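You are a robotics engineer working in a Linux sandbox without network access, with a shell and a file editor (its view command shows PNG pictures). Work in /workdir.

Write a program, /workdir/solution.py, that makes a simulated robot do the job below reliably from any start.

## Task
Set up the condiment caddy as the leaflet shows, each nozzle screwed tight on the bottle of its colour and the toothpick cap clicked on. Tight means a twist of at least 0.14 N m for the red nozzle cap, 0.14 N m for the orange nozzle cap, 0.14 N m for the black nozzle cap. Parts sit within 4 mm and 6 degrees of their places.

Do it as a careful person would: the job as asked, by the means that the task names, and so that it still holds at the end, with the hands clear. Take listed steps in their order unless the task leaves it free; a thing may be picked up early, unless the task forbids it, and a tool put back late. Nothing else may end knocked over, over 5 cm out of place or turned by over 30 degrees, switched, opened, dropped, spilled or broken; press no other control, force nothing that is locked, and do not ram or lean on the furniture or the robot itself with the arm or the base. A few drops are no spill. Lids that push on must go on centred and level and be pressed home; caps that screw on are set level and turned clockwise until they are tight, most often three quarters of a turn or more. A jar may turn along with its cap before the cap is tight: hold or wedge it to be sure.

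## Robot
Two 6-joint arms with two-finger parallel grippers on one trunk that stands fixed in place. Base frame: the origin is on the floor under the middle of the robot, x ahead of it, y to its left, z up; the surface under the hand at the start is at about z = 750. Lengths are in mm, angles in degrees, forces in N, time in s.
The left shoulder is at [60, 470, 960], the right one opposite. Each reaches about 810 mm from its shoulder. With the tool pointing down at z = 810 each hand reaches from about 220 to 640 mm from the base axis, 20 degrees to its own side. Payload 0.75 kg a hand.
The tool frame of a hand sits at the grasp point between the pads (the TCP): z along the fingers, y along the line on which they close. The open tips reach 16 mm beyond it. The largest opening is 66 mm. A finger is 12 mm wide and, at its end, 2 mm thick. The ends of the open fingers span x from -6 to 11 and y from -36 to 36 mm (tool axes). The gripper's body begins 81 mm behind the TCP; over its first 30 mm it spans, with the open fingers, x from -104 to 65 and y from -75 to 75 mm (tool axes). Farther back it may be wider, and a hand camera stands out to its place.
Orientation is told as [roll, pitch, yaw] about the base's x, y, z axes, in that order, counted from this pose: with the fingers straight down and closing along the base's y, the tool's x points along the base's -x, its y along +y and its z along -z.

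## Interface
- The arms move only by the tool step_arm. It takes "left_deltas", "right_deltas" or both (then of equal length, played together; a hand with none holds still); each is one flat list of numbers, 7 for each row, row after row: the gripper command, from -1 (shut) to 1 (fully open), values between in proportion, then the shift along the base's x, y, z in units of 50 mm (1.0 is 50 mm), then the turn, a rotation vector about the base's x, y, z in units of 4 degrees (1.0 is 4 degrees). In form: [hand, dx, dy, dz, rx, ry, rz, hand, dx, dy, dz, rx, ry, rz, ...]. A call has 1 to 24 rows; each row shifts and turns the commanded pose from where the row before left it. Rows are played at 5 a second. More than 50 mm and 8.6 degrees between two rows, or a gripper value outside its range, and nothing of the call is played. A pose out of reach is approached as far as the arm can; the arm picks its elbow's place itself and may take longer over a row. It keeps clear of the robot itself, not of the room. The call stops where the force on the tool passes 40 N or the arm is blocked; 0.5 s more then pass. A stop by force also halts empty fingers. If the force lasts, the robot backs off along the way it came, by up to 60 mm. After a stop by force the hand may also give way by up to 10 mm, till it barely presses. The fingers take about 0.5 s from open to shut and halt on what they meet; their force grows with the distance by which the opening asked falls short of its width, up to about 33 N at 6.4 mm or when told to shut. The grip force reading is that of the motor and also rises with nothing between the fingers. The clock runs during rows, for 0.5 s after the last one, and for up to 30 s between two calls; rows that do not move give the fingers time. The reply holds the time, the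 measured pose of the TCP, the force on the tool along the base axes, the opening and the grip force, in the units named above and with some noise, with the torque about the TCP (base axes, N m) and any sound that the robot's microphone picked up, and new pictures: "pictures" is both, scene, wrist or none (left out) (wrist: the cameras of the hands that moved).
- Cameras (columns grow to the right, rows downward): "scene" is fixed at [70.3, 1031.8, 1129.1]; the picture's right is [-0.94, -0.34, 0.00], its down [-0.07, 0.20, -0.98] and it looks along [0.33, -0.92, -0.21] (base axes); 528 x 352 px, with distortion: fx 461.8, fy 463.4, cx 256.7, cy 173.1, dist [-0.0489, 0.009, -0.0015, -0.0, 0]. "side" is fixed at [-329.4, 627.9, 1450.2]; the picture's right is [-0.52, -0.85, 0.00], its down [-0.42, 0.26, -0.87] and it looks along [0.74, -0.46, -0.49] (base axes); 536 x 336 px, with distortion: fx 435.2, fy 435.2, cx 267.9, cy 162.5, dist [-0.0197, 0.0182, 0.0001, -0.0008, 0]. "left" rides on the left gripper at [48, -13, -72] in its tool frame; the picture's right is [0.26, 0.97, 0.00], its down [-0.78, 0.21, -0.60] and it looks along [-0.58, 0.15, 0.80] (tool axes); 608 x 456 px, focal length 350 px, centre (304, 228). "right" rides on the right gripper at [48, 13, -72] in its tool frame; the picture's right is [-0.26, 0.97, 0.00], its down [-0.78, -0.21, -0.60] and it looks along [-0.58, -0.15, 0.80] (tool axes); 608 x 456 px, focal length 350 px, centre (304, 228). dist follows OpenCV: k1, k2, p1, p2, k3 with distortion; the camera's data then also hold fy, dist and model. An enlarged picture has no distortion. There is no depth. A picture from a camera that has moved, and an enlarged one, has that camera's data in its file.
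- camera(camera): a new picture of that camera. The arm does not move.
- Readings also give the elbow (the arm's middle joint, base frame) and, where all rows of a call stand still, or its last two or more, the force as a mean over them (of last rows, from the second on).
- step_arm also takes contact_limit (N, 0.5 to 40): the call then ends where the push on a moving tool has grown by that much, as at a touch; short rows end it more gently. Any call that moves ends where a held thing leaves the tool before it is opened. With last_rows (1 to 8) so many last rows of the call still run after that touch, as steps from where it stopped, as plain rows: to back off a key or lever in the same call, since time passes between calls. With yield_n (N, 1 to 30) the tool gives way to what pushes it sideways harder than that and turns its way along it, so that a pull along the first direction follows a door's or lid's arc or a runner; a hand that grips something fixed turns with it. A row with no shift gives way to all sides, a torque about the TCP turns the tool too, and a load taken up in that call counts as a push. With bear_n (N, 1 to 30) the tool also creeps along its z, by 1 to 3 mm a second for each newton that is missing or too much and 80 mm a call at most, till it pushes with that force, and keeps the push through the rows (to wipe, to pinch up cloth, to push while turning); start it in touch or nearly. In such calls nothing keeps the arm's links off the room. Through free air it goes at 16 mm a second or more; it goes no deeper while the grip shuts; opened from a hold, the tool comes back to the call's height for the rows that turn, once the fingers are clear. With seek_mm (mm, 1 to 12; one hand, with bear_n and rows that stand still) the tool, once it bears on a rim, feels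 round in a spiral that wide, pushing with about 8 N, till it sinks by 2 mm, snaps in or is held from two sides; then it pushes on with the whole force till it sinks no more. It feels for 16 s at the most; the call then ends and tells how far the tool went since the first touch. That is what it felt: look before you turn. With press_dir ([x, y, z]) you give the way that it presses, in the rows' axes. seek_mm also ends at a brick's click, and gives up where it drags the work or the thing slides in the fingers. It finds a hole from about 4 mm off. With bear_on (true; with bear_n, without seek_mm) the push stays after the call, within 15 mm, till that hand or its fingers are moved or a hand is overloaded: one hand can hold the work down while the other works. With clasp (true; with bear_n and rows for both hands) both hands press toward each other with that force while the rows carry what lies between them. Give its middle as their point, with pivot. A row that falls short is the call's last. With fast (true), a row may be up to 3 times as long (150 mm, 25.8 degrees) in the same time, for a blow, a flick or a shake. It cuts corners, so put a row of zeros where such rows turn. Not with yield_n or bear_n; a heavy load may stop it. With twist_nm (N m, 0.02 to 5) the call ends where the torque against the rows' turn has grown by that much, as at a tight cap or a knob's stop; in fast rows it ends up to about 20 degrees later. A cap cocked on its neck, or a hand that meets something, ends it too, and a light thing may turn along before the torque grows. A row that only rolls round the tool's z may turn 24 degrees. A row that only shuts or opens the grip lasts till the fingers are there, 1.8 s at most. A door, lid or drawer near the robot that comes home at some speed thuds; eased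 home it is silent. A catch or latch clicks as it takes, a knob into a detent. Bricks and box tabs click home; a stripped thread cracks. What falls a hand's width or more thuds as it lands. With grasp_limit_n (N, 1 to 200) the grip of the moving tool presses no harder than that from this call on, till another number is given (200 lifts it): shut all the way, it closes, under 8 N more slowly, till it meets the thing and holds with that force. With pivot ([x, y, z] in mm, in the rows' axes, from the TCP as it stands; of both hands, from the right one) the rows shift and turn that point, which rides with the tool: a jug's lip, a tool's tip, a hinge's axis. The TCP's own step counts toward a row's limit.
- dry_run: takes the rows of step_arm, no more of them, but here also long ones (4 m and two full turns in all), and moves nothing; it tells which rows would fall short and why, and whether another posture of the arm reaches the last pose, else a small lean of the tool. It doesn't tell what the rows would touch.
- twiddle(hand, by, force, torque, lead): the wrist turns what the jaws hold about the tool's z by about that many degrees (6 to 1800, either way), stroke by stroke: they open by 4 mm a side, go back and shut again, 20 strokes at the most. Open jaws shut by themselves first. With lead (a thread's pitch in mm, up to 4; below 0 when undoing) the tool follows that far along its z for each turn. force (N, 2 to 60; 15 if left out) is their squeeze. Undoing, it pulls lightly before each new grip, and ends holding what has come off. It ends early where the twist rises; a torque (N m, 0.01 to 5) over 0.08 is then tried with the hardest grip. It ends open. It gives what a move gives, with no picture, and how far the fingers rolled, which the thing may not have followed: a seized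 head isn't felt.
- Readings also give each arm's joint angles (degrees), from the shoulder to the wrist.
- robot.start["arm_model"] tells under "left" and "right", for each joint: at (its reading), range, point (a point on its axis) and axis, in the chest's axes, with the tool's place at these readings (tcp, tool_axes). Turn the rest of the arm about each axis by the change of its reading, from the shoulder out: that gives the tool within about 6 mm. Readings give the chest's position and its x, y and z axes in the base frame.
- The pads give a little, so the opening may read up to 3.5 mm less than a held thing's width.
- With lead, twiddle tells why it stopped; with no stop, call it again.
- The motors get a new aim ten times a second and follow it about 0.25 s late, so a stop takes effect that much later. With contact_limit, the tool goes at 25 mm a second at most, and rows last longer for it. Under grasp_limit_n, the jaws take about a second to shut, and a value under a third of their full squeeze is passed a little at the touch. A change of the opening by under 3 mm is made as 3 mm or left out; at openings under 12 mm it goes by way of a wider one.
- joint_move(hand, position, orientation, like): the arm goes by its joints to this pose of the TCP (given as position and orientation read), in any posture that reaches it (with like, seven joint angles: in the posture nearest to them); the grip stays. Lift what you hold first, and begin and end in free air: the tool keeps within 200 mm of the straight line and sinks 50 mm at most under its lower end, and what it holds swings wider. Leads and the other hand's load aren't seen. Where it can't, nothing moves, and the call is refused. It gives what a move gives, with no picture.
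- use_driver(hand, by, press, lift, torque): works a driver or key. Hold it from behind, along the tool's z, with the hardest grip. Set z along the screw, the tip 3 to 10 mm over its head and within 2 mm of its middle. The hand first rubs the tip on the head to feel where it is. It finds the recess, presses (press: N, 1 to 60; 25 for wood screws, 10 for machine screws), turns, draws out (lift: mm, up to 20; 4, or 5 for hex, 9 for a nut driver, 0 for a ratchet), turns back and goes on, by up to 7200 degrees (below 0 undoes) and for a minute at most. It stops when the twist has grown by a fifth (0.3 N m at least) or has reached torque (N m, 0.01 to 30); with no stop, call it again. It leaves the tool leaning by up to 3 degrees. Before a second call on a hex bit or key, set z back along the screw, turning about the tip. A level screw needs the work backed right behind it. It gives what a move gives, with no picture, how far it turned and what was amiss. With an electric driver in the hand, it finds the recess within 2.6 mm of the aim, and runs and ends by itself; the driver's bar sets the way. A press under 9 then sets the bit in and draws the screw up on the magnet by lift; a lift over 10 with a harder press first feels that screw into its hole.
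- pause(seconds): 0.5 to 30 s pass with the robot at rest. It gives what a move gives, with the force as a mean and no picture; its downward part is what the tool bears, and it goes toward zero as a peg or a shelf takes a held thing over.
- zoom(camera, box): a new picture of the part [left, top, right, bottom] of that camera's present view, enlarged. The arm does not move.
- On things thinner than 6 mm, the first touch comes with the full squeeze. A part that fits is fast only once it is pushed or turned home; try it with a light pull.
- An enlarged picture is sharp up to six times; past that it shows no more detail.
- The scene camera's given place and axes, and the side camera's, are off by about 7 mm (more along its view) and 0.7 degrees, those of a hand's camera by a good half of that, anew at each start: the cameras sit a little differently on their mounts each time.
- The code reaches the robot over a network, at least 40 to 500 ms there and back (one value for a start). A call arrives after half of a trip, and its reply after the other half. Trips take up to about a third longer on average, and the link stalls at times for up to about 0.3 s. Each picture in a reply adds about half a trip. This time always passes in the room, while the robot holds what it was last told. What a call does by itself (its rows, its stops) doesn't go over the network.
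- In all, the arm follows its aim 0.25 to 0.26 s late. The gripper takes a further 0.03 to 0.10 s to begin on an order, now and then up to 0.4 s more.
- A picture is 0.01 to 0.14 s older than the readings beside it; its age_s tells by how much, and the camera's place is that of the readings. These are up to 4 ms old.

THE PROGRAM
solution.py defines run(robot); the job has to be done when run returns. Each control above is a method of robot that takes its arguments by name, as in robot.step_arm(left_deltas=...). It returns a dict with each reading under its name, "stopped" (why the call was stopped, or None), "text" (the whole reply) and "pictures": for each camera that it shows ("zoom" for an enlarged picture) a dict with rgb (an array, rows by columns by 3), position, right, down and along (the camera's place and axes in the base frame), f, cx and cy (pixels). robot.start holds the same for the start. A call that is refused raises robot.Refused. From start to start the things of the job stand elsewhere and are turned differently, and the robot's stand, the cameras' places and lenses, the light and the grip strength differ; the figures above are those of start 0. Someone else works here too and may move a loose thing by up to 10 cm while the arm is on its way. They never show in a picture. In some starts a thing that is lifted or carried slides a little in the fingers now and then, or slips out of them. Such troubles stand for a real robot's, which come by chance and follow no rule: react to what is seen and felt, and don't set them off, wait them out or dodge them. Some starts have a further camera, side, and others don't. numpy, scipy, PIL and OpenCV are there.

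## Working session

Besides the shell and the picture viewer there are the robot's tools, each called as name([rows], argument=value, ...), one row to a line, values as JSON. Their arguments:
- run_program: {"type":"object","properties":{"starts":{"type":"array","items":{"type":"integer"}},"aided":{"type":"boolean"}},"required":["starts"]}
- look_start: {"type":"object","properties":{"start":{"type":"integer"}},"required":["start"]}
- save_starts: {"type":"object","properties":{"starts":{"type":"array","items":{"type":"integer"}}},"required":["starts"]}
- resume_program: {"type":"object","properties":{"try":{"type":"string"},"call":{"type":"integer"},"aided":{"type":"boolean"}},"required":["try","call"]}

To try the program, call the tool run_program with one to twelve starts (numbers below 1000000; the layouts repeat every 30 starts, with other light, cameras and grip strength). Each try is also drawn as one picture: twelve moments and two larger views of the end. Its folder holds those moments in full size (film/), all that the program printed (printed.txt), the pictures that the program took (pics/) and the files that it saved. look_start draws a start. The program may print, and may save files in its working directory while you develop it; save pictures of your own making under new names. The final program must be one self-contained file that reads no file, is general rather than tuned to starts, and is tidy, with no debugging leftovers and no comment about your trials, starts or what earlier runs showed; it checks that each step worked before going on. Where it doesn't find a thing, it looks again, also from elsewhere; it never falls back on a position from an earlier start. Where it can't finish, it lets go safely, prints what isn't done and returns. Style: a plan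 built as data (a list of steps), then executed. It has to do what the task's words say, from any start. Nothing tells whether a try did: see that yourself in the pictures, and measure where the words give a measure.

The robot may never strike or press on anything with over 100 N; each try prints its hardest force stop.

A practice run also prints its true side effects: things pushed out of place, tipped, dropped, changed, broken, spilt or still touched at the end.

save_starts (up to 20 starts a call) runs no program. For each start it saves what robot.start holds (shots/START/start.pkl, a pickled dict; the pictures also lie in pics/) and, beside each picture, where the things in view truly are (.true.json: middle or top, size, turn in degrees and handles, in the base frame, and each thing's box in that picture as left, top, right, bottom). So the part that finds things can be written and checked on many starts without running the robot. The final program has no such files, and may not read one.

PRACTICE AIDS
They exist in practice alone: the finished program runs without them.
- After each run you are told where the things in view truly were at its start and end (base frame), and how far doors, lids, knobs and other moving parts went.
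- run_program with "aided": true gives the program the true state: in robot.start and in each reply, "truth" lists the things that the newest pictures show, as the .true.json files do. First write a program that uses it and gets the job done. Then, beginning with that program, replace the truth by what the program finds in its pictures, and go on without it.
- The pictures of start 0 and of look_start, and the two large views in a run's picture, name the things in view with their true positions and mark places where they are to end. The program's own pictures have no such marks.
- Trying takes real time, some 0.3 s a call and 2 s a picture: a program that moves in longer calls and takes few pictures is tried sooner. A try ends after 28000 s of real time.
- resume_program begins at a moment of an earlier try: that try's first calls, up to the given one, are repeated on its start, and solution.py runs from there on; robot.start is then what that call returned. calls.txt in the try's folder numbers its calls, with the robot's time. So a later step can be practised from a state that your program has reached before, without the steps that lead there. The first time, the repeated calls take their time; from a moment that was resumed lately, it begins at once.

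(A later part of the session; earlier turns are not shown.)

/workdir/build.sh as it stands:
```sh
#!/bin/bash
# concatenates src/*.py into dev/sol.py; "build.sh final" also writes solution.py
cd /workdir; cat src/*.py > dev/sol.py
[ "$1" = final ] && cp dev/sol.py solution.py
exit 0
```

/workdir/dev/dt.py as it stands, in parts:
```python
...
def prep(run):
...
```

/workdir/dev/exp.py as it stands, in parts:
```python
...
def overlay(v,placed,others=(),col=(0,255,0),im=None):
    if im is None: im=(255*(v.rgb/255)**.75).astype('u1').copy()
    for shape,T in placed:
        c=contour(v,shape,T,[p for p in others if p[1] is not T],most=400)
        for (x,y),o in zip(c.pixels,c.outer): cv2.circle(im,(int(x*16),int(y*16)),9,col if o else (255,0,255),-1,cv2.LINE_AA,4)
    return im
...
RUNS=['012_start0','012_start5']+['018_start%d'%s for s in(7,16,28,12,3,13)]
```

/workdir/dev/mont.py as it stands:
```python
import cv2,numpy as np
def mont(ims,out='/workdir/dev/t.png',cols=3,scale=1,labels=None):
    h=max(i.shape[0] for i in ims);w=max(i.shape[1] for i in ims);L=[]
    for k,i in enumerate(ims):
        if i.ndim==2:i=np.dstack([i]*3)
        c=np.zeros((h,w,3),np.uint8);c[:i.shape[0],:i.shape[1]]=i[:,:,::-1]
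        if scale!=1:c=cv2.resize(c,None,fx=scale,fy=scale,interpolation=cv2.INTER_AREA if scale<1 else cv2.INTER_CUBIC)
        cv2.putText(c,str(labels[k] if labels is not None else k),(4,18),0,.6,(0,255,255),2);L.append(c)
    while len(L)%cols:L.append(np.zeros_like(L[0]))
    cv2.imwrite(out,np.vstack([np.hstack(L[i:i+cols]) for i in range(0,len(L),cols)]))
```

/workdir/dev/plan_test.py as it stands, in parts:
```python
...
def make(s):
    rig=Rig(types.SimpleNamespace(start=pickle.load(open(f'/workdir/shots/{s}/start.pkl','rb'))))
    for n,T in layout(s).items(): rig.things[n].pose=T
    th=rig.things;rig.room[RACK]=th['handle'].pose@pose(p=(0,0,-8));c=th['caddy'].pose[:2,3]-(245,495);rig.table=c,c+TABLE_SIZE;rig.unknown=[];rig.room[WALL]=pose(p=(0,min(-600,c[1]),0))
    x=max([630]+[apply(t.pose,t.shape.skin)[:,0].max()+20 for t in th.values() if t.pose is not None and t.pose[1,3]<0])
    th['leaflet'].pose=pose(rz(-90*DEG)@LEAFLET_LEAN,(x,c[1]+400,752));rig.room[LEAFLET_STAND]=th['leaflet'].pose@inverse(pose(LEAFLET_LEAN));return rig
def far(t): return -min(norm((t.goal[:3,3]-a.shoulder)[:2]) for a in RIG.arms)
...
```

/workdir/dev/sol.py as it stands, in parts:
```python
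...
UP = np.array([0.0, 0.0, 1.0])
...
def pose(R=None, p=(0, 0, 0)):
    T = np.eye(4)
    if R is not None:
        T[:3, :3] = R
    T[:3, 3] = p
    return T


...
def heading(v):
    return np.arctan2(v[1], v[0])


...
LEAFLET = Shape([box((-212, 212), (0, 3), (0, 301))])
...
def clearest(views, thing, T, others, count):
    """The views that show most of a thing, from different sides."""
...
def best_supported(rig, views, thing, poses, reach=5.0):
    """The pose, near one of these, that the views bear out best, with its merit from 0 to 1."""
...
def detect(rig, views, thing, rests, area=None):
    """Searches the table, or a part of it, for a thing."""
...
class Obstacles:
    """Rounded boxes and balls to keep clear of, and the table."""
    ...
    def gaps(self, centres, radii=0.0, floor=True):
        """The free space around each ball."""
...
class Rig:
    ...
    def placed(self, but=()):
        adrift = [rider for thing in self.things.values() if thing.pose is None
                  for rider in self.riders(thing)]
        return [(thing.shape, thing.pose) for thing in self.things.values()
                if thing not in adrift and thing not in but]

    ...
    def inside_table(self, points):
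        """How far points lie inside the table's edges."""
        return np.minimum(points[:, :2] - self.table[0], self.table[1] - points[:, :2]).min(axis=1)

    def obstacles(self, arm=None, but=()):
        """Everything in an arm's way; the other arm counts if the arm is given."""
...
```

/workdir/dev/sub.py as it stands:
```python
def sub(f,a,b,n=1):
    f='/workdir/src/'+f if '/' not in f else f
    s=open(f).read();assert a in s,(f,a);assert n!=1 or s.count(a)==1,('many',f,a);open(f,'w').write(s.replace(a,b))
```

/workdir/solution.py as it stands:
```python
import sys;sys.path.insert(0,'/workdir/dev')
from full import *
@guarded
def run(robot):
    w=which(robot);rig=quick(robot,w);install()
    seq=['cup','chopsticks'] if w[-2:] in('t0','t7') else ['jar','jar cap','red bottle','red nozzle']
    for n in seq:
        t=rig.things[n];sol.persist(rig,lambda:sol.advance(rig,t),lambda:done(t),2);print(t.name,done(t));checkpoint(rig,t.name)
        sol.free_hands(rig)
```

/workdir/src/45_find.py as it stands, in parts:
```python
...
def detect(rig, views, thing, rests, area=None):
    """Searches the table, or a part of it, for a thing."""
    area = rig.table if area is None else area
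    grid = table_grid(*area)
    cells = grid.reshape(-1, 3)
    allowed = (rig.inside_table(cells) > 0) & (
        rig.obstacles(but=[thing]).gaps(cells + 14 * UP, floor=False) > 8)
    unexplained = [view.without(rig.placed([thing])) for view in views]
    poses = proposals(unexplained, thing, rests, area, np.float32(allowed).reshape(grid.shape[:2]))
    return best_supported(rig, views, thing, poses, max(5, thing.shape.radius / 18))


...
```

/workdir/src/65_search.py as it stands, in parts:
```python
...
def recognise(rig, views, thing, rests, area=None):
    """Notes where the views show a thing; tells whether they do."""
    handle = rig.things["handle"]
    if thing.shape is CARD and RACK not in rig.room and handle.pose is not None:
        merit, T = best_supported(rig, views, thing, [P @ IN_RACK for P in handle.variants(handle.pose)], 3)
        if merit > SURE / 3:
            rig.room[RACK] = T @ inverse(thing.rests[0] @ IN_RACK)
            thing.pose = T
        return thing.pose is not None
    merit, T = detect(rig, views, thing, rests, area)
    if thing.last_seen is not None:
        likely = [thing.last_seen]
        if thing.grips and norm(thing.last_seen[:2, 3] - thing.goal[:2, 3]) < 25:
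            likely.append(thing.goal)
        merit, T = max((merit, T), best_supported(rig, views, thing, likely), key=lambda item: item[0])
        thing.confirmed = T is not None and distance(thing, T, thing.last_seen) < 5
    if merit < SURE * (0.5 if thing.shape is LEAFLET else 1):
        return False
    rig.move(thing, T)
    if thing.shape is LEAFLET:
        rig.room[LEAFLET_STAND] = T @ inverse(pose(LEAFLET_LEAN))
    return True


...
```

```bash
cd /workdir/dev && cat > t1.py <<'E'
from dt import *
import plan_test
ims=[]
for r in RUNS:
    rig,v,tr=prep(r);t=rig.things['leaflet'];s=int(r.split('start')[1]);t0=time.time()
    m,T=detect(rig,v,t,t.rests);print(s,'%.2f'%m,T[:2,3],'%.0f'%(heading(T[:3,0])/DEG),T[:2,3]-rig.table[0],plan_test.make(s).things['leaflet'].pose[:2,3],'%.0fs'%(time.time()-t0))
    b=clearest(v,t,T,[],1)[0];ims.append(overlay(b,[(LEAFLET,T)]))
mont(ims,cols=4,scale=.6)
E
OMP_NUM_THREADS=1 python3 t1.py
```

```text
0 0.15 [ 945.93 -304.58] -83 [701.93 339.42] [ 705.07 -253.  ] 6sTraceback (most recent call last):
  File "/workdir/dev/t1.py", line 6, in <module>
    m,T=detect(rig,v,t,t.rests);print(s,'%.2f'%m,T[:2,3],'%.0f'%(heading(T[:3,0])/DEG),T[:2,3]-rig.table[0],plan_test.make(s).things['leaflet'].pose[:2,3],'%.0fs'%(time.time()-t0))
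                                                 ~^^^^^^
TypeError: 'NoneType' object is not subscriptable
```

View /workdir/dev/t.png

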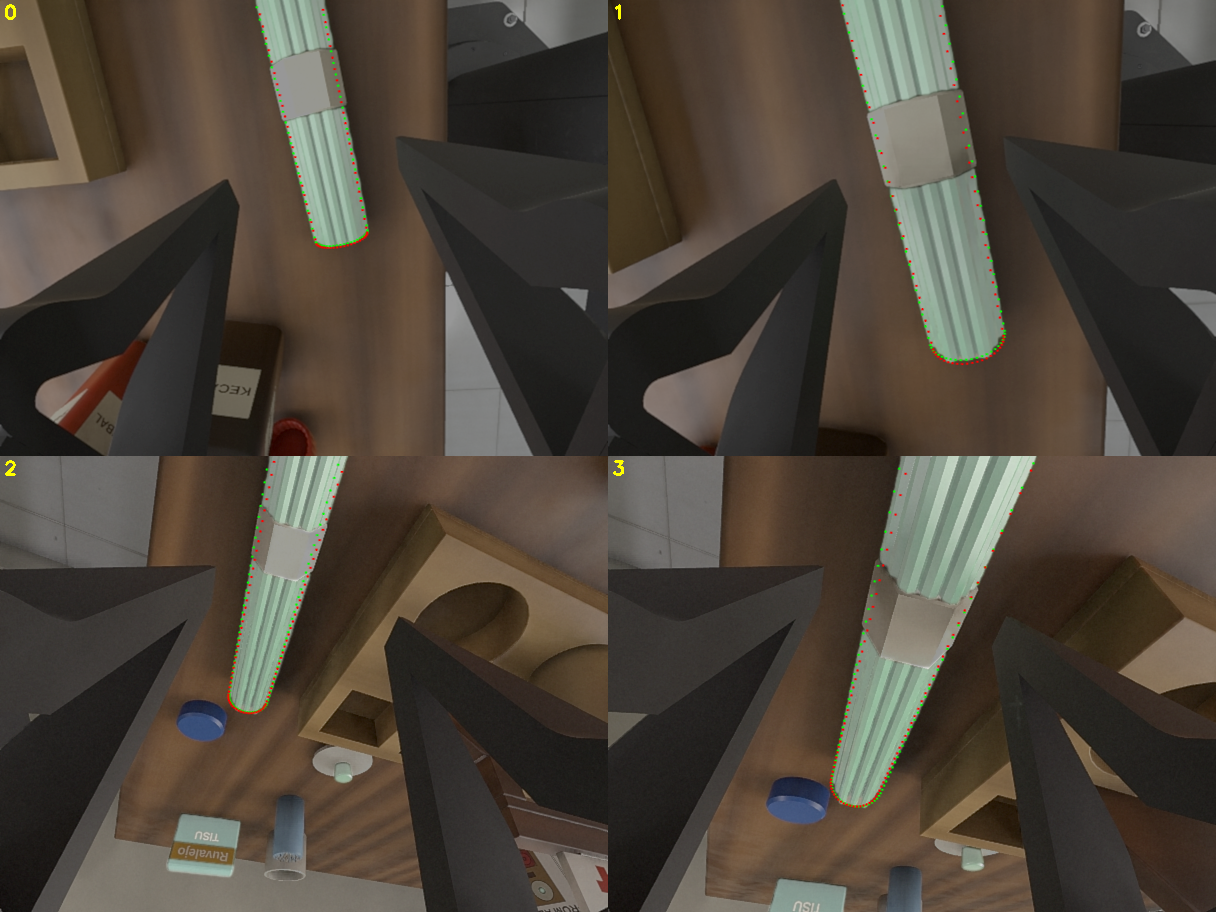

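```bash
cd /workdir/dev && python3 - <<'E'
from sub import sub
sub('45_find.py','''    allowed = (rig.inside_table(cells) > 0) & (
        rig.obstacles(but=[thing]).gaps(cells + 14 * UP, floor=False) > 8)
''','''    known = Obstacles([*rig.room.items(), *rig.placed([thing])])
    allowed = (rig.inside_table(cells) > 0) & (known.gaps(cells + 14 * UP, floor=False) > 8)
''')
E
../build.sh; OMP_NUM_THREADS=1 python3 t1.py
```

```text
0 0.41 [ 637.3  -323.34] -83 [393.3  320.66] [ 705.07 -253.  ] 9s
5 0.27 [ 624.64 -316.27] -91 [432.64 227.73] [ 630. -137.] 7s
7 0.18 [ 869.38 -133.25] -97 [533.38 506.75] [ 795. -233.] 9s
16 0.13 [716.06 -94.92] -83 [472.06 393.08] [ 681.49 -156.  ] 8s
28 0.33 [ 624.46 -299.72] -103 [456.46 344.28] [ 630. -229.] 7s
12 0.43 [ 736.35 -181.37] -98 [496.35 366.63] [ 653.38 -142.  ] 9s
3 0.38 [ 687.38 -285.45] -92 [447.38 302.55] [ 643.01 -199.  ] 8s
13 0.46 [ 795.69 -232.26] -103 [503.69 367.74] [ 734.55 -164.  ] 11s
```

View /workdir/dev/t.png

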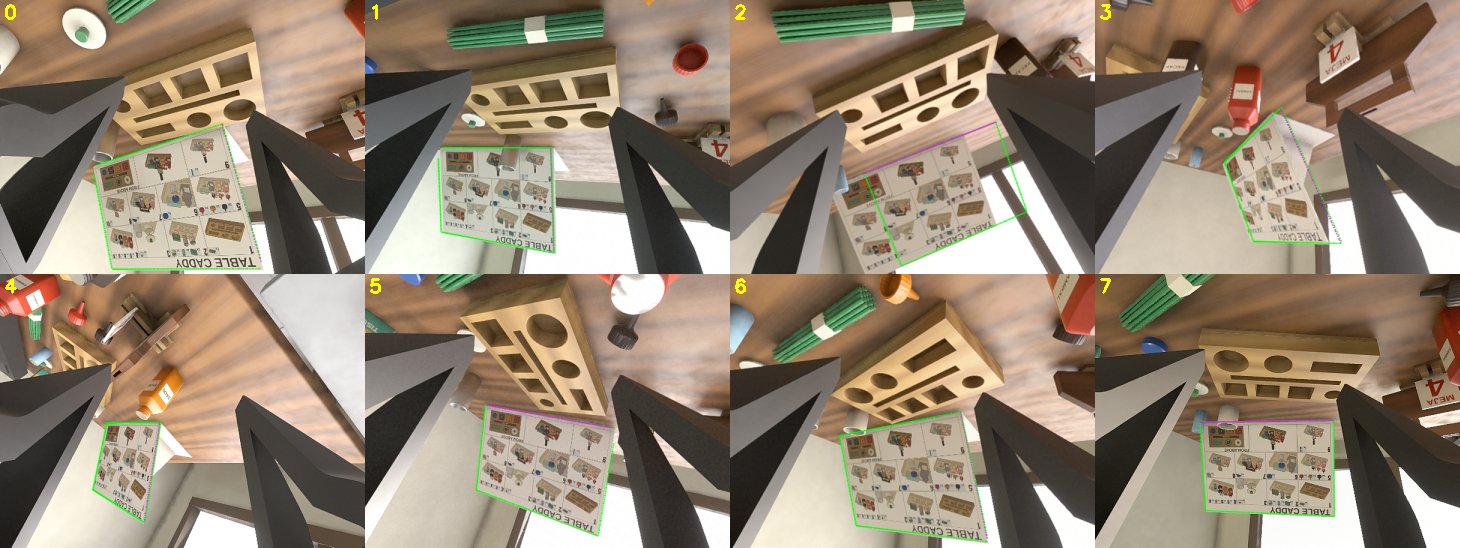

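```bash
cd /workdir/dev && python3 - <<'E'
from sub import sub
sub('65_search.py','''    merit, T = detect(rig, views, thing, rests, area)
''','''    merit, T = detect(rig, views, thing, rests, area)
    if thing.shape is LEAFLET and T is not None and merit < 0.35:
        merit, T = best_supported(rig, views, thing, [T @ pose(p=(x, 0, 0)) for x in range(-160, 161, 20)], 12)
''')
E
../build.sh; sed -i 's/m,T=detect(rig,v,t,t.rests);/m=recognise(rig,v,t,t.rests);T=t.pose;/; s/for r in RUNS:/for r in RUNS[1:5]:/' t1.py; OMP_NUM_THREADS=1 python3 t1.py; sed -i 's/(x,c\[1\]+400,752)/(x+15,c[1]+340,752)/' plan_test.py; (OMP_NUM_THREADS=1 nohup nice -n 15 python3 plan_test.py $(seq 0 29) > /workdir/dev/plan_all.txt 2>&1 &)
```

```text
5 1.00 [ 625.13 -307.92] -91 [433.13 236.08] [ 630. -137.] 19s
7 1.00 [ 856.29 -239.46] -97 [520.29 400.54] [ 795. -233.] 22s
16 1.00 [ 717.9  -124.97] -81 [473.9  363.03] [ 681.49 -156.  ] 23s
28 1.00 [ 624.82 -301.18] -103 [456.82 342.82] [ 630. -229.] 20s
```

run_program(starts=[0,7,5,3,13,28], aided=true)

```text
start 0: the program ran to its end; ended at 103 s after 66 calls; force stops 0; side effects: none; picture: runs/024_start0/film.png
truly, at the start (base frame, mm): condiment caddy middle [494.0, -158.0, 767.0], turned -91.0 degrees; handle board middle [678.0, 144.0, 813.0], turned -74.0 degrees; table number middle [629.0, 131.0, 793.0], turned -74.0 degrees; chilli sauce bottle middle [446.0, 116.0, 810.0], turned 122.0 degrees; tomato sauce bottle middle [521.0, 311.0, 810.0], turned 25.0 degrees; soy sauce bottle middle [368.0, 102.0, 810.0], turned -12.0 degrees; relish pot middle [287.0, -357.0, 776.0], turned -63.0 degrees; pot lid middle [327.0, -227.0, 763.0], turned 86.0 degrees; chopstick cup middle [507.0, -337.0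, 795.0], turned 16.0 degrees; chopstick bundle middle [312.0, -74.0, 763.0], turned -173.0 degrees; toothpick jar middle [440.0, -491.0, 781.0], turned 49.0 degrees; tissue box middle [396.0, -423.0, 781.0], turned 19.0 degrees; red nozzle cap middle [346.0, 182.0, 762.0], turned 97.0 degrees; orange nozzle cap middle [369.0, 243.0, 762.0], turned 152.0 degrees; black nozzle cap middle [670.0, -49.0, 762.0], turned -26.0 degrees; toothpick jar cap middle [507.0, -522.0, 757.0], turned -179.0 degrees
truly, at the end (base frame, mm): condiment caddy middle [494.0, -158.0, 767.0], turned -91.0 degrees; handle board middle [678.0, 144.0, 813.0], turned -74.0 degrees; table number middle [629.0, 131.0, 793.0], turned -74.0 degrees; chilli sauce bottle middle [446.0, 116.0, 810.0], turned 122.0 degrees; tomato sauce bottle middle [521.0, 311.0, 810.0], turned 25.0 degrees; soy sauce bottle middle [368.0, 102.0, 810.0], turned -12.0 degrees; relish pot middle [287.0, -357.0, 776.0], turned -63.0 degrees; pot lid middle [327.0, -227.0, 763.0], turned 86.0 degrees; chopstick cup middle [538.0, -142.0, 803.0], turned 29.0 degrees; chopstick bundle middle [539.0, -146.0, 862.0], turned 58.0 degrees; toothpick jar middle [440.0, -491.0, 781.0], turned 49.0 degrees; tissue box middle [396.0, -423.0, 781.0], turned 19.0 degrees; red nozzle cap middle [346.0, 182.0, 762.0], turned 97.0 degrees; orange nozzle cap middle [369.0, 243.0, 762.0], turned 152.0 degrees; black nozzle cap middle [670.0, -49.0, 762.0], turned -26.0 degrees; toothpick jar cap middle [507.0, -522.0, 757.0], turned -179.0 degrees
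cup True
chopsticks True
66 calls 103 s sim 184 s real 18 s cpu

start 7: the program ran to its end; ended at 159 s after 84 calls; force stops 0; side effects: none; picture: runs/024_start7/film.png
truly, at the start (base frame, mm): condiment caddy middle [586.0, -138.0, 767.0], turned -92.0 degrees; handle board middle [708.0, 163.0, 813.0], turned -112.0 degrees; table number middle [662.0, 182.0, 793.0], turned -112.0 degrees; chilli sauce bottle middle [408.0, 312.0, 810.0], turned -67.0 degrees; tomato sauce bottle middle [489.0, 244.0, 810.0], turned 178.0 degrees; soy sauce bottle middle [594.0, 48.0, 810.0], turned 35.0 degrees; relish pot middle [532.0, -335.0, 776.0], turned 99.0 degrees; pot lid middle [419.0, -372.0, 763.0], turned -24.0 degrees; chopstick cup middle [539.0, -473.0, 795.0], turned -122.0 degrees; chopstick bundle middle [433.0, -141.0, 763.0], turned 159.0 degrees; toothpick jar middle [742.0, -373.0, 781.0], turned -118.0 degrees; tissue box middle [400.0, -493.0, 781.0], turned -55.0 degrees; red nozzle cap middle [577.0, 285.0, 762.0], turned -1.0 degrees; orange nozzle cap middle [450.0, 93.0, 762.0], turned -12.0 degrees; black nozzle cap middle [473.0, 177.0, 762.0], turned 95.0 degrees; toothpick jar cap middle [756.0, -438.0, 757.0], turned -127.0 degrees
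truly, at the end (base frame, mm): condiment caddy middle [586.0, -138.0, 767.0], turned -92.0 degrees; handle board middle [708.0, 163.0, 813.0], turned -112.0 degrees; table number middle [662.0, 182.0, 793.0], turned -112.0 degrees; chilli sauce bottle middle [408.0, 312.0, 810.0], turned -67.0 degrees; tomato sauce bottle middle [489.0, 244.0, 810.0], turned 178.0 degrees; soy sauce bottle middle [594.0, 48.0, 810.0], turned 35.0 degrees; relish pot middle [532.0, -335.0, 776.0], turned 99.0 degrees; pot lid middle [419.0, -372.0, 763.0], turned -24.0 degrees; chopstick cup middle [631.0, -123.0, 803.0], turned -47.0 degrees; chopstick bundle middle [628.0, -120.0, 862.0], turned 73.0 degrees; toothpick jar middle [742.0, -373.0, 781.0], turned -118.0 degrees; tissue box middle [400.0, -493.0, 781.0], turned -55.0 degrees; red nozzle cap middle [577.0, 285.0, 762.0], turned -1.0 degrees; orange nozzle cap middle [450.0, 93.0, 762.0], turned -12.0 degrees; black nozzle cap middle [473.0, 177.0, 762.0], turned 95.0 degrees; toothpick jar cap middle [756.0, -438.0, 757.0], turned -127.0 degrees
cup True
Trouble: the chopsticks is not where it should be.
chopsticks True
84 calls 158 s sim 310 s real 40 s cpu

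start 5: the program ran to its end; ended at 224 s after 142 calls; force stops 0; side effects: none; picture: runs/024_start5/film.png
truly, at the start (base frame, mm): condiment caddy middle [409.0, -42.0, 767.0], turned -90.0 degrees; handle board middle [606.0, 247.0, 813.0], turned -101.0 degrees; table number middle [557.0, 256.0, 793.0], turned -101.0 degrees; chilli sauce bottle middle [284.0, 409.0, 810.0], turned -161.0 degrees; tomato sauce bottle middle [282.0, 253.0, 810.0], turned -144.0 degrees; soy sauce bottle middle [414.0, 351.0, 810.0], turned -151.0 degrees; relish pot middle [326.0, -236.0, 776.0], turned -75.0 degrees; pot lid middle [461.0, -241.0, 763.0], turned 25.0 degrees; chopstick cup middle [566.0, -188.0, 795.0], turned -22.0 degrees; chopstick bundle middle [271.0, -16.0, 763.0], turned 172.0 degrees; toothpick jar middle [430.0, -370.0, 781.0], turned 12.0 degrees; tissue box middle [341.0, -383.0, 781.0], turned -40.0 degrees; red nozzle cap middle [367.0, 176.0, 762.0], turned -5.0 degrees; orange nozzle cap middle [244.0, 127.0, 762.0], turned -136.0 degrees; black nozzle cap middle [467.0, 162.0, 762.0], turned -167.0 degrees; toothpick jar cap middle [263.0, -336.0, 757.0], turned 98.0 degrees
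truly, at the end (base frame, mm): condiment caddy middle [409.0, -42.0, 767.0], turned -90.0 degrees; handle board middle [606.0, 247.0, 813.0], turned -101.0 degrees; table number middle [557.0, 256.0, 793.0], turned -101.0 degrees; chilli sauce bottle middle [364.0, 57.0, 818.0], turned 84.0 degrees; tomato sauce bottle middle [282.0, 253.0, 810.0], turned -144.0 degrees; soy sauce bottle middle [414.0, 351.0, 810.0], turned -151.0 degrees; relish pot middle [326.0, -236.0, 776.0], turned -75.0 degrees; pot lid middle [461.0, -241.0, 763.0], turned 25.0 degrees; chopstick cup middle [566.0, -188.0, 795.0], turned -22.0 degrees; chopstick bundle middle [271.0, -16.0, 763.0], turned 172.0 degrees; toothpick jar middle [366.0, -141.0, 789.0], turned 45.0 degrees; tissue box middle [341.0, -383.0, 781.0], turned -40.0 degrees; red nozzle cap middle [364.0, 57.0, 888.0], turned -135.0 degrees; orange nozzle cap middle [244.0, 127.0, 762.0], turned -136.0 degrees; black nozzle cap middle [467.0, 162.0, 762.0], turned -167.0 degrees; toothpick jar cap middle [366.0, -141.0, 819.0], turned 165.0 degrees
jar True
jar cap True
red bottle True
red nozzle True
142 calls 224 s sim 385 s real 21 s cpu

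start 3: the program ran to its end; ended at 304 s after 190 calls; force stops 0; side effects: none; picture: runs/024_start3/film.png
truly, at the start (base frame, mm): condiment caddy middle [525.0, -104.0, 767.0], turned 98.0 degrees; handle board middle [677.0, 192.0, 813.0], turned -122.0 degrees; table number middle [635.0, 219.0, 793.0], turned -122.0 degrees; chilli sauce bottle middle [441.0, 143.0, 810.0], turned 65.0 degrees; tomato sauce bottle middle [321.0, 210.0, 810.0], turned -90.0 degrees; soy sauce bottle middle [509.0, 351.0, 810.0], turned 92.0 degrees; relish pot middle [588.0, -314.0, 776.0], turned 32.0 degrees; pot lid middle [364.0, -348.0, 763.0], turned -167.0 degrees; chopstick cup middle [463.0, -298.0, 795.0], turned 133.0 degrees; chopstick bundle middle [368.0, -153.0, 763.0], turned 178.0 degrees; toothpick jar middle [296.0, -231.0, 781.0], turned -31.0 degrees; tissue box middle [451.0, -456.0, 781.0], turned -150.0 degrees; red nozzle cap middle [396.0, 209.0, 762.0], turned -55.0 degrees; orange nozzle cap middle [387.0, -12.0, 762.0], turned 9.0 degrees; black nozzle cap middle [526.0, 140.0, 762.0], turned 139.0 degrees; toothpick jar cap middle [482.0, -372.0, 757.0], turned 152.0 degrees
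truly, at the end (base frame, mm): condiment caddy middle [524.0, -105.0, 767.0], turned 98.0 degrees; handle board middle [677.0, 192.0, 813.0], turned -122.0 degrees; table number middle [635.0, 219.0, 793.0], turned -122.0 degrees; chilli sauce bottle middle [581.0, -198.0, 818.0], turned 93.0 degrees; tomato sauce bottle middle [321.0, 210.0, 810.0], turned -90.0 degrees; soy sauce bottle middle [509.0, 351.0, 810.0], turned 92.0 degrees; relish pot middle [588.0, -314.0, 776.0], turned 32.0 degrees; pot lid middle [364.0, -348.0, 763.0], turned -167.0 degrees; chopstick cup middle [463.0, -298.0, 795.0], turned 133.0 degrees; chopstick bundle middle [368.0, -153.0, 763.0], turned 178.0 degrees; toothpick jar middle [554.0, -1.0, 789.0], turned 55.0 degrees; tissue box middle [451.0, -456.0, 781.0], turned -150.0 degrees; red nozzle cap middle [581.0, -198.0, 888.0], turned 145.0 degrees; orange nozzle cap middle [387.0, -12.0, 762.0], turned 9.0 degrees; black nozzle cap middle [526.0, 140.0, 762.0], turned 139.0 degrees; toothpick jar cap middle [554.0, -1.0, 819.0], turned 37.0 degrees
jar True
jar cap True
red bottle True
red nozzle True
190 calls 303 s sim 497 s real 29 s cpu

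start 13: the program ran to its end; ended at 321 s after 212 calls; force stops 0; side effects: none; picture: runs/024_start13/film.png
truly, at the start (base frame, mm): condiment caddy middle [547.0, -69.0, 767.0], turned 67.0 degrees; handle board middle [679.0, 198.0, 813.0], turned -69.0 degrees; table number middle [633.0, 180.0, 793.0], turned -69.0 degrees; chilli sauce bottle middle [516.0, 182.0, 810.0], turned 89.0 degrees; tomato sauce bottle middle [502.0, 270.0, 810.0], turned -61.0 degrees; soy sauce bottle middle [471.0, 355.0, 810.0], turned -21.0 degrees; relish pot middle [688.0, -281.0, 776.0], turned 93.0 degrees; pot lid middle [556.0, -285.0, 763.0], turned -137.0 degrees; chopstick cup middle [460.0, -416.0, 795.0], turned -15.0 degrees; chopstick bundle middle [350.0, -147.0, 763.0], turned -168.0 degrees; toothpick jar middle [680.0, -369.0, 781.0], turned 60.0 degrees; tissue box middle [373.0, -390.0, 781.0], turned -148.0 degrees; red nozzle cap middle [416.0, 227.0, 762.0], turned 159.0 degrees; orange nozzle cap middle [372.0, 25.0, 762.0], turned -89.0 degrees; black nozzle cap middle [456.0, 151.0, 762.0], turned -76.0 degrees; toothpick jar cap middle [427.0, -263.0, 757.0], turned 100.0 degrees
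truly, at the end (base frame, mm): condiment caddy middle [546.0, -69.0, 767.0], turned 67.0 degrees; handle board middle [679.0, 198.0, 813.0], turned -69.0 degrees; table number middle [633.0, 180.0, 793.0], turned -69.0 degrees; chilli sauce bottle middle [547.0, -178.0, 818.0], turned 60.0 degrees; tomato sauce bottle middle [502.0, 270.0, 810.0], turned -61.0 degrees; soy sauce bottle middle [471.0, 355.0, 810.0], turned -21.0 degrees; relish pot middle [688.0, -281.0, 776.0], turned 93.0 degrees; pot lid middle [556.0, -285.0, 763.0], turned -137.0 degrees; chopstick cup middle [460.0, -416.0, 795.0], turned -15.0 degrees; chopstick bundle middle [350.0, -147.0, 763.0], turned -168.0 degrees; toothpick jar middle [626.0, 5.0, 789.0], turned 65.0 degrees; tissue box middle [373.0, -390.0, 781.0], turned -148.0 degrees; red nozzle cap middle [547.0, -178.0, 888.0], turned 146.0 degrees; orange nozzle cap middle [369.0, 25.0, 762.0], turned -114.0 degrees; black nozzle cap middle [454.0, 150.0, 762.0], turned -101.0 degrees; toothpick jar cap middle [626.0, 5.0, 819.0], turned 8.0 degrees
jar True
jar cap True
Trouble: the red bottle is not where it should be.
red bottle True
red nozzle True
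212 calls 321 s sim 542 s real 34 s cpu

start 28: the program ran to its end; ended at 298 s after 151 calls; force stops 0; side effects: none; picture: runs/024_start28/film.png
truly, at the start (base frame, mm): condiment caddy middle [408.0, -134.0, 767.0], turned -77.0 degrees; handle board middle [489.0, 199.0, 813.0], turned -95.0 degrees; table number middle [440.0, 203.0, 793.0], turned -95.0 degrees; chilli sauce bottle middle [267.0, 74.0, 810.0], turned 112.0 degrees; tomato sauce bottle middle [571.0, 139.0, 810.0], turned -112.0 degrees; soy sauce bottle middle [399.0, 311.0, 810.0], turned -14.0 degrees; relish pot middle [497.0, -349.0, 776.0], turned 121.0 degrees; pot lid middle [258.0, -352.0, 763.0], turned -139.0 degrees; chopstick cup middle [402.0, -516.0, 795.0], turned -73.0 degrees; chopstick bundle middle [234.0, -93.0, 763.0], turned 177.0 degrees; toothpick jar middle [262.0, -256.0, 781.0], turned 79.0 degrees; tissue box middle [269.0, -485.0, 781.0], turned -23.0 degrees; red nozzle cap middle [346.0, 85.0, 762.0], turned 97.0 degrees; orange nozzle cap middle [326.0, 174.0, 762.0], turned 29.0 degrees; black nozzle cap middle [411.0, 101.0, 762.0], turned 96.0 degrees; toothpick jar cap middle [477.0, -462.0, 757.0], turned -163.0 degrees
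truly, at the end (base frame, mm): condiment caddy middle [408.0, -134.0, 767.0], turned -77.0 degrees; handle board middle [489.0, 199.0, 813.0], turned -95.0 degrees; table number middle [440.0, 203.0, 793.0], turned -95.0 degrees; chilli sauce bottle middle [343.0, -47.0, 818.0], turned 99.0 degrees; tomato sauce bottle middle [571.0, 139.0, 810.0], turned -112.0 degrees; soy sauce bottle middle [399.0, 311.0, 810.0], turned -14.0 degrees; relish pot middle [497.0, -349.0, 776.0], turned 121.0 degrees; pot lid middle [258.0, -352.0, 763.0], turned -139.0 degrees; chopstick cup middle [402.0, -516.0, 795.0], turned -73.0 degrees; chopstick bundle middle [234.0, -93.0, 763.0], turned 177.0 degrees; toothpick jar middle [387.0, -239.0, 789.0], turned 73.0 degrees; tissue box middle [269.0, -485.0, 781.0], turned -23.0 degrees; red nozzle cap middle [343.0, -47.0, 888.0], turned -146.0 degrees; orange nozzle cap middle [326.0, 174.0, 762.0], turned 29.0 degrees; black nozzle cap middle [411.0, 101.0, 762.0], turned 96.0 degrees; toothpick jar cap middle [387.0, -239.0, 819.0], turned -108.0 degrees
jar True
jar cap True
red bottle True
red nozzle True
151 calls 298 s sim 506 s real 41 s cpu
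```

```bash
cd /workdir; for s in 5 28 3 13; do echo "== $s"; grep -E "STROKES|twisted|MOVED|  cap |RECOVER|!!|pressed|CHECK (jar c|red n)" runs/024_start$s/log.txt | grep -v "  cap .*\[ *0\. *0\. *0\.\]" | cut -c1-170 | head -32; done
```

```text
== 5
  40    62     !!  ['heard: snap']
  40    62  pressed True miss [ 0.3  0.2 -1.4] F [2.7, 2.2, 15.7] M [-0.22, 0.22, 0.0] op 36.5
  44    66  CHECK jar cap True [ 1.1 -1.   0. ] true off seat [ 0.  0. -1.] tilt 0.0 yaw 120.0
  97   141  CHECK red nozzle True [1.6 0.  0. ] true off seat [0. 0. 0.] tilt 0.0 yaw -39.0
  97   141  STROKES red nozzle 1.3 ('left', 120, 0) 0.4s
 113   169  twisted 120 None M6 0.01 miss [ 0.2  0.9 -6.2] F [11.9, -16.7, -5.7] M [-0.04, -0.1, 0.01] op 32.6
 114   170   MOVED red nozzle [364.0, 62.0, 894.0] 2 -> [364.0, 57.0, 893.0] 0
 116   175  cap [ 0.7 -0.8  0.5] true off seat [ 0.  0. -1.] tilt 0.0 yaw -157.0
 119   182  twisted 240 None M6 0.12 miss [ 1.4  0.1 -4. ] F [9.1, -11.5, -5.4] M [-0.21, -0.12, 0.11] op 31.8
 122   188  cap [ 0.8 -2.2  0.6] true off seat [ 0.  0. -2.] tilt 0.0 yaw 89.0
 125   195  twisted 360 None M6 0.08 miss [ 0.  -0.3 -2.3] F [0.7, -1.2, 0.1] M [-0.31, -0.21, 0.06] op 33.0
 128   200  cap [ 0.9 -3.4  0.5] true off seat [ 0.  0. -4.] tilt 0.0 yaw -30.0
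 131   207  twisted 480 None M6 0.07 miss [ 0.6 -0.6 -0.2] F [8.0, -8.5, 0.0] M [0.06, 0.03, 0.07] op 33.0
 134   212  cap [ 0.6 -4.3  0.4] true off seat [ 0.  0. -5.] tilt 0.0 yaw -149.0
 137   219    !! stopped in row 11 (left hand): the torque grew by the amount asked; the commanded pose is now the measured one []
 137   219  twisted 551 1 (left hand): the torque grew by the amount asked; the com M6 -0.01 miss [0. 0. 0.] F [-5.2, 7.1, 0.4] M [-0.34, -0.14, -0.03] op 31.8
 142   224  cap [ 0.6 -4.5  0.4] true off seat [ 0.  0. -6.] tilt 0.0 yaw 141.0
== 28
  39    87     !!  ['heard: snap']
  39    87  pressed True miss [ 0.3 -0.1 -1.2] F [0.7, -0.4, 10.1] M [-0.23, 0.1, 0.01] op 36.5
  43    91  CHECK jar cap True [ 0.9 -1.   0. ] true off seat [ 0.  0. -1.] tilt 0.0 yaw 179.0
  99   190  CHECK red nozzle True [1.4 0.  0. ] true off seat [0. 0. 0.] tilt 0.0 yaw -64.0
  99   190  STROKES red nozzle 1.3 ('right', 120, 0) 0.5s
 116   225  twisted 120 None M6 0.06 miss [ 0.9  0.2 -0.8] F [6.8, 9.9, 1.2] M [0.1, -0.18, 0.06] op 31.7
 119   231  cap [ 0.5 -1.2  0.7] true off seat [ 0.  0. -1.] tilt 0.0 yaw -173.0
 122   239  twisted 240 None M6 0.02 miss [ 1.6 -0.4  0.6] F [3.9, 6.9, -3.2] M [0.08, -0.14, 0.02] op 32.9
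 125   246  cap [ 0.3 -2.4  0.8] true off seat [ 0.  0. -2.] tilt 0.0 yaw 68.0
 128   253  twisted 360 None M6 0.03 miss [ 0.5 -0.5 -0.4] F [8.6, 12.3, 0.8] M [-0.22, 0.26, 0.02] op 32.9
 131   259  cap [ 0.2 -3.6  0.8] true off seat [ 0.  0. -4.] tilt 0.0 yaw -52.0
 134   267  twisted 480 None M6 0.04 miss [0.8 0.1 0.1] F [4.4, 6.4, -0.2] M [0.17, -0.16, 0.04] op 31.7
 137   273  cap [ 0.1 -5.2  0.8] true off seat [ 0.  0. -5.] tilt 0.0 yaw -172.0
 140   281  twisted 559 None M6 0.25 miss [0.7 0.7 0.5] F [2.0, 1.5, 5.4] M [-0.02, 0.16, 0.25] op 31.7
 143   286  cap [ 0.1 -5.8  0.8] true off seat [ 0.  0. -6.] tilt 0.0 yaw 122.0
 146   291    !! stopped in row 4 (right hand): the torque grew by the amount asked; the commanded pose is now the measured one []
 146   291  twisted 575  (right hand): the torque grew by the amount asked; the com M6 -0.05 miss [0. 0. 0.] F [6.3, 10.8, 3.3] M [-0.24, 0.24, -0.05] op 32.2
 151   298  cap [ 0.2 -5.8  0.6] true off seat [ 0.  0. -6.] tilt 0.0 yaw 115.0
== 3
  57    93     !!  ['heard: snap']
  57    93  pressed True miss [-0.9 -0.7 -1.2] F [-4.0, -2.1, 9.4] M [0.31, -0.32, -0.1] op 36.5
  62    97  CHECK jar cap True [ 1.4 -0.7  0. ] true off seat [ 0.  0. -1.] tilt 0.0 yaw -18.0
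 133   204  CHECK red nozzle True [0.6 0.  0. ] true off seat [0. 0. 0.] tilt 0.0 yaw -127.0
 133   204  STROKES red nozzle 1.7 ('right', 120, 25) 0.2s
 147   227  twisted 119 None M6 0.04 miss [ 1.6 -1.8  5.2] F [-13.4, -8.6, 3.9] M [0.18, -0.12, 0.13] op 32.8
 150   232  cap [0.7 0.  0.2] true off seat [ 0.  0. -1.] tilt 0.0 yaw 118.0
 155   243  twisted 240 None M6 -0.11 miss [-1.3  1.3 -3.9] F [-14.1, -9.2, -0.1] M [0.42, -0.27, 0.08] op 33.0
 158   248  cap [ 0.8 -1.6  0.4] true off seat [ 0.  0. -2.] tilt 0.0 yaw 1.0
 163   258  twisted 360 None M6 -0.01 miss [-0.8  0.9 -3.2] F [-14.1, -9.3, -0.3] M [0.31, -0.28, 0.15] op 32.2
 166   263  cap [ 0.8 -2.8  0.6] true off seat [ 0.  0. -4.] tilt 0.0 yaw -120.0
 171   274  twisted 480 None M6 -0.02 miss [-0.   0.8  1.4] F [-12.7, -7.8, 1.8] M [0.25, -0.25, 0.12] op 32.8
 174   280  cap [ 0.7 -3.8  0.6] true off seat [ 0.  0. -5.] tilt 0.0 yaw 119.0
 179   289  twisted 568 None M6 0.22 miss [-2.6  0.6 -3.6] F [-12.4, -7.2, 0.3] M [0.35, -0.13, 0.36] op 31.7
 182   294  cap [ 1.  -5.   0.7] true off seat [ 0.  0. -6.] tilt 0.0 yaw 52.0
 185   298    !! stopped in row 4 (right hand): the torque grew by the amount asked; the commanded pose is now the measured one []
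 185   298  twisted 584  (right hand): the torque grew by the amount asked; the com M6 0.17 miss [0. 0. 0.] F [-12.4, -4.6, -0.4] M [0.01, -0.35, 0.0] op 31.8
 190   303  cap [ 1.1 -6.6  0.4] true off seat [ 0.  0. -6.] tilt 0.0 yaw 52.0
== 13
  48    79     !!  ['heard: snap']
  48    79  pressed True miss [ 0.1 -0.6 -1.8] F [6.7, 3.9, 13.5] M [-0.12, 0.03, 0.1] op 36.6
  49    81     MOVED jar [627.0, 5.0, 789.0] 1 -> [628.0, 6.0, 795.0] 1
  50    82    MOVED jar [628.0, 6.0, 795.0] 1 -> [627.0, 6.0, 789.0] 0
  52    83  CHECK jar cap True [ 0.3 -0.8  0. ] true off seat [ 0.  0. -1.] tilt 0.0 yaw -58.0
  62    98    !! stopped in row 6 (left hand): the held thing left the tool; the commanded pose is now the measured one []
  62    98  RECOVER the red bottle is not where it should be False
  84   128    MOVED red nozzle [416.0, 227.0, 762.0] 116 -> [417.0, 232.0, 762.0] 116
 163   234  CHECK red nozzle True [0.1 0.  0. ] true off seat [0. 0. 0.] tilt 0.0 yaw -101.0
 163   234  STROKES red nozzle 1.4 ('right', 120, 10) 0.3s
 177   255  twisted 120 None M6 0.01 miss [ 1.7 -0.1  6.1] F [-13.0, -8.5, 6.5] M [0.12, -0.08, 0.04] op 33.3
 180   261  cap [ 0.2 -0.7  0.4] true off seat [ 0.  0. -1.] tilt 0.0 yaw 143.0
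 185   271  twisted 239 None M6 0.07 miss [-0.4 -0.7 -4. ] F [-8.9, -6.9, -0.3] M [-0.02, -0.09, 0.07] op 32.6
 188   277  cap [ 0.6 -1.9  0.6] true off seat [ 0.  0. -2.] tilt 0.0 yaw 27.0
 193   287  twisted 359 None M6 0.03 miss [ 1.2 -0.3  3.3] F [-14.5, -9.9, 4.1] M [0.07, -0.04, 0.04] op 32.6
 196   293  cap [ 0.2 -3.3  0.4] true off seat [ 0.  0. -4.] tilt 0.0 yaw -92.0
 201   303  twisted 478 None M6 0.02 miss [-2.   0.3 -6.2] F [-14.3, -9.9, -2.6] M [0.29, -0.17, 0.07] op 32.6
 204   309  cap [ 0.1 -4.5  0.4] true off seat [ 0.  0. -5.] tilt 0.0 yaw 156.0
 207   316    !! stopped in row 13 (right hand): the torque grew by the amount asked; the commanded pose is now the measured on []
 207   316  twisted 566 3 (right hand): the torque grew by the amount asked; the co M6 0.05 miss [0. 0. 0.] F [-2.5, -2.1, -0.5] M [0.08, -0.21, 0.06] op 31.8
 212   321  cap [ 0.1 -5.5  0.3] true off seat [ 0.  0. -6.] tilt 0.0 yaw 86.0
```

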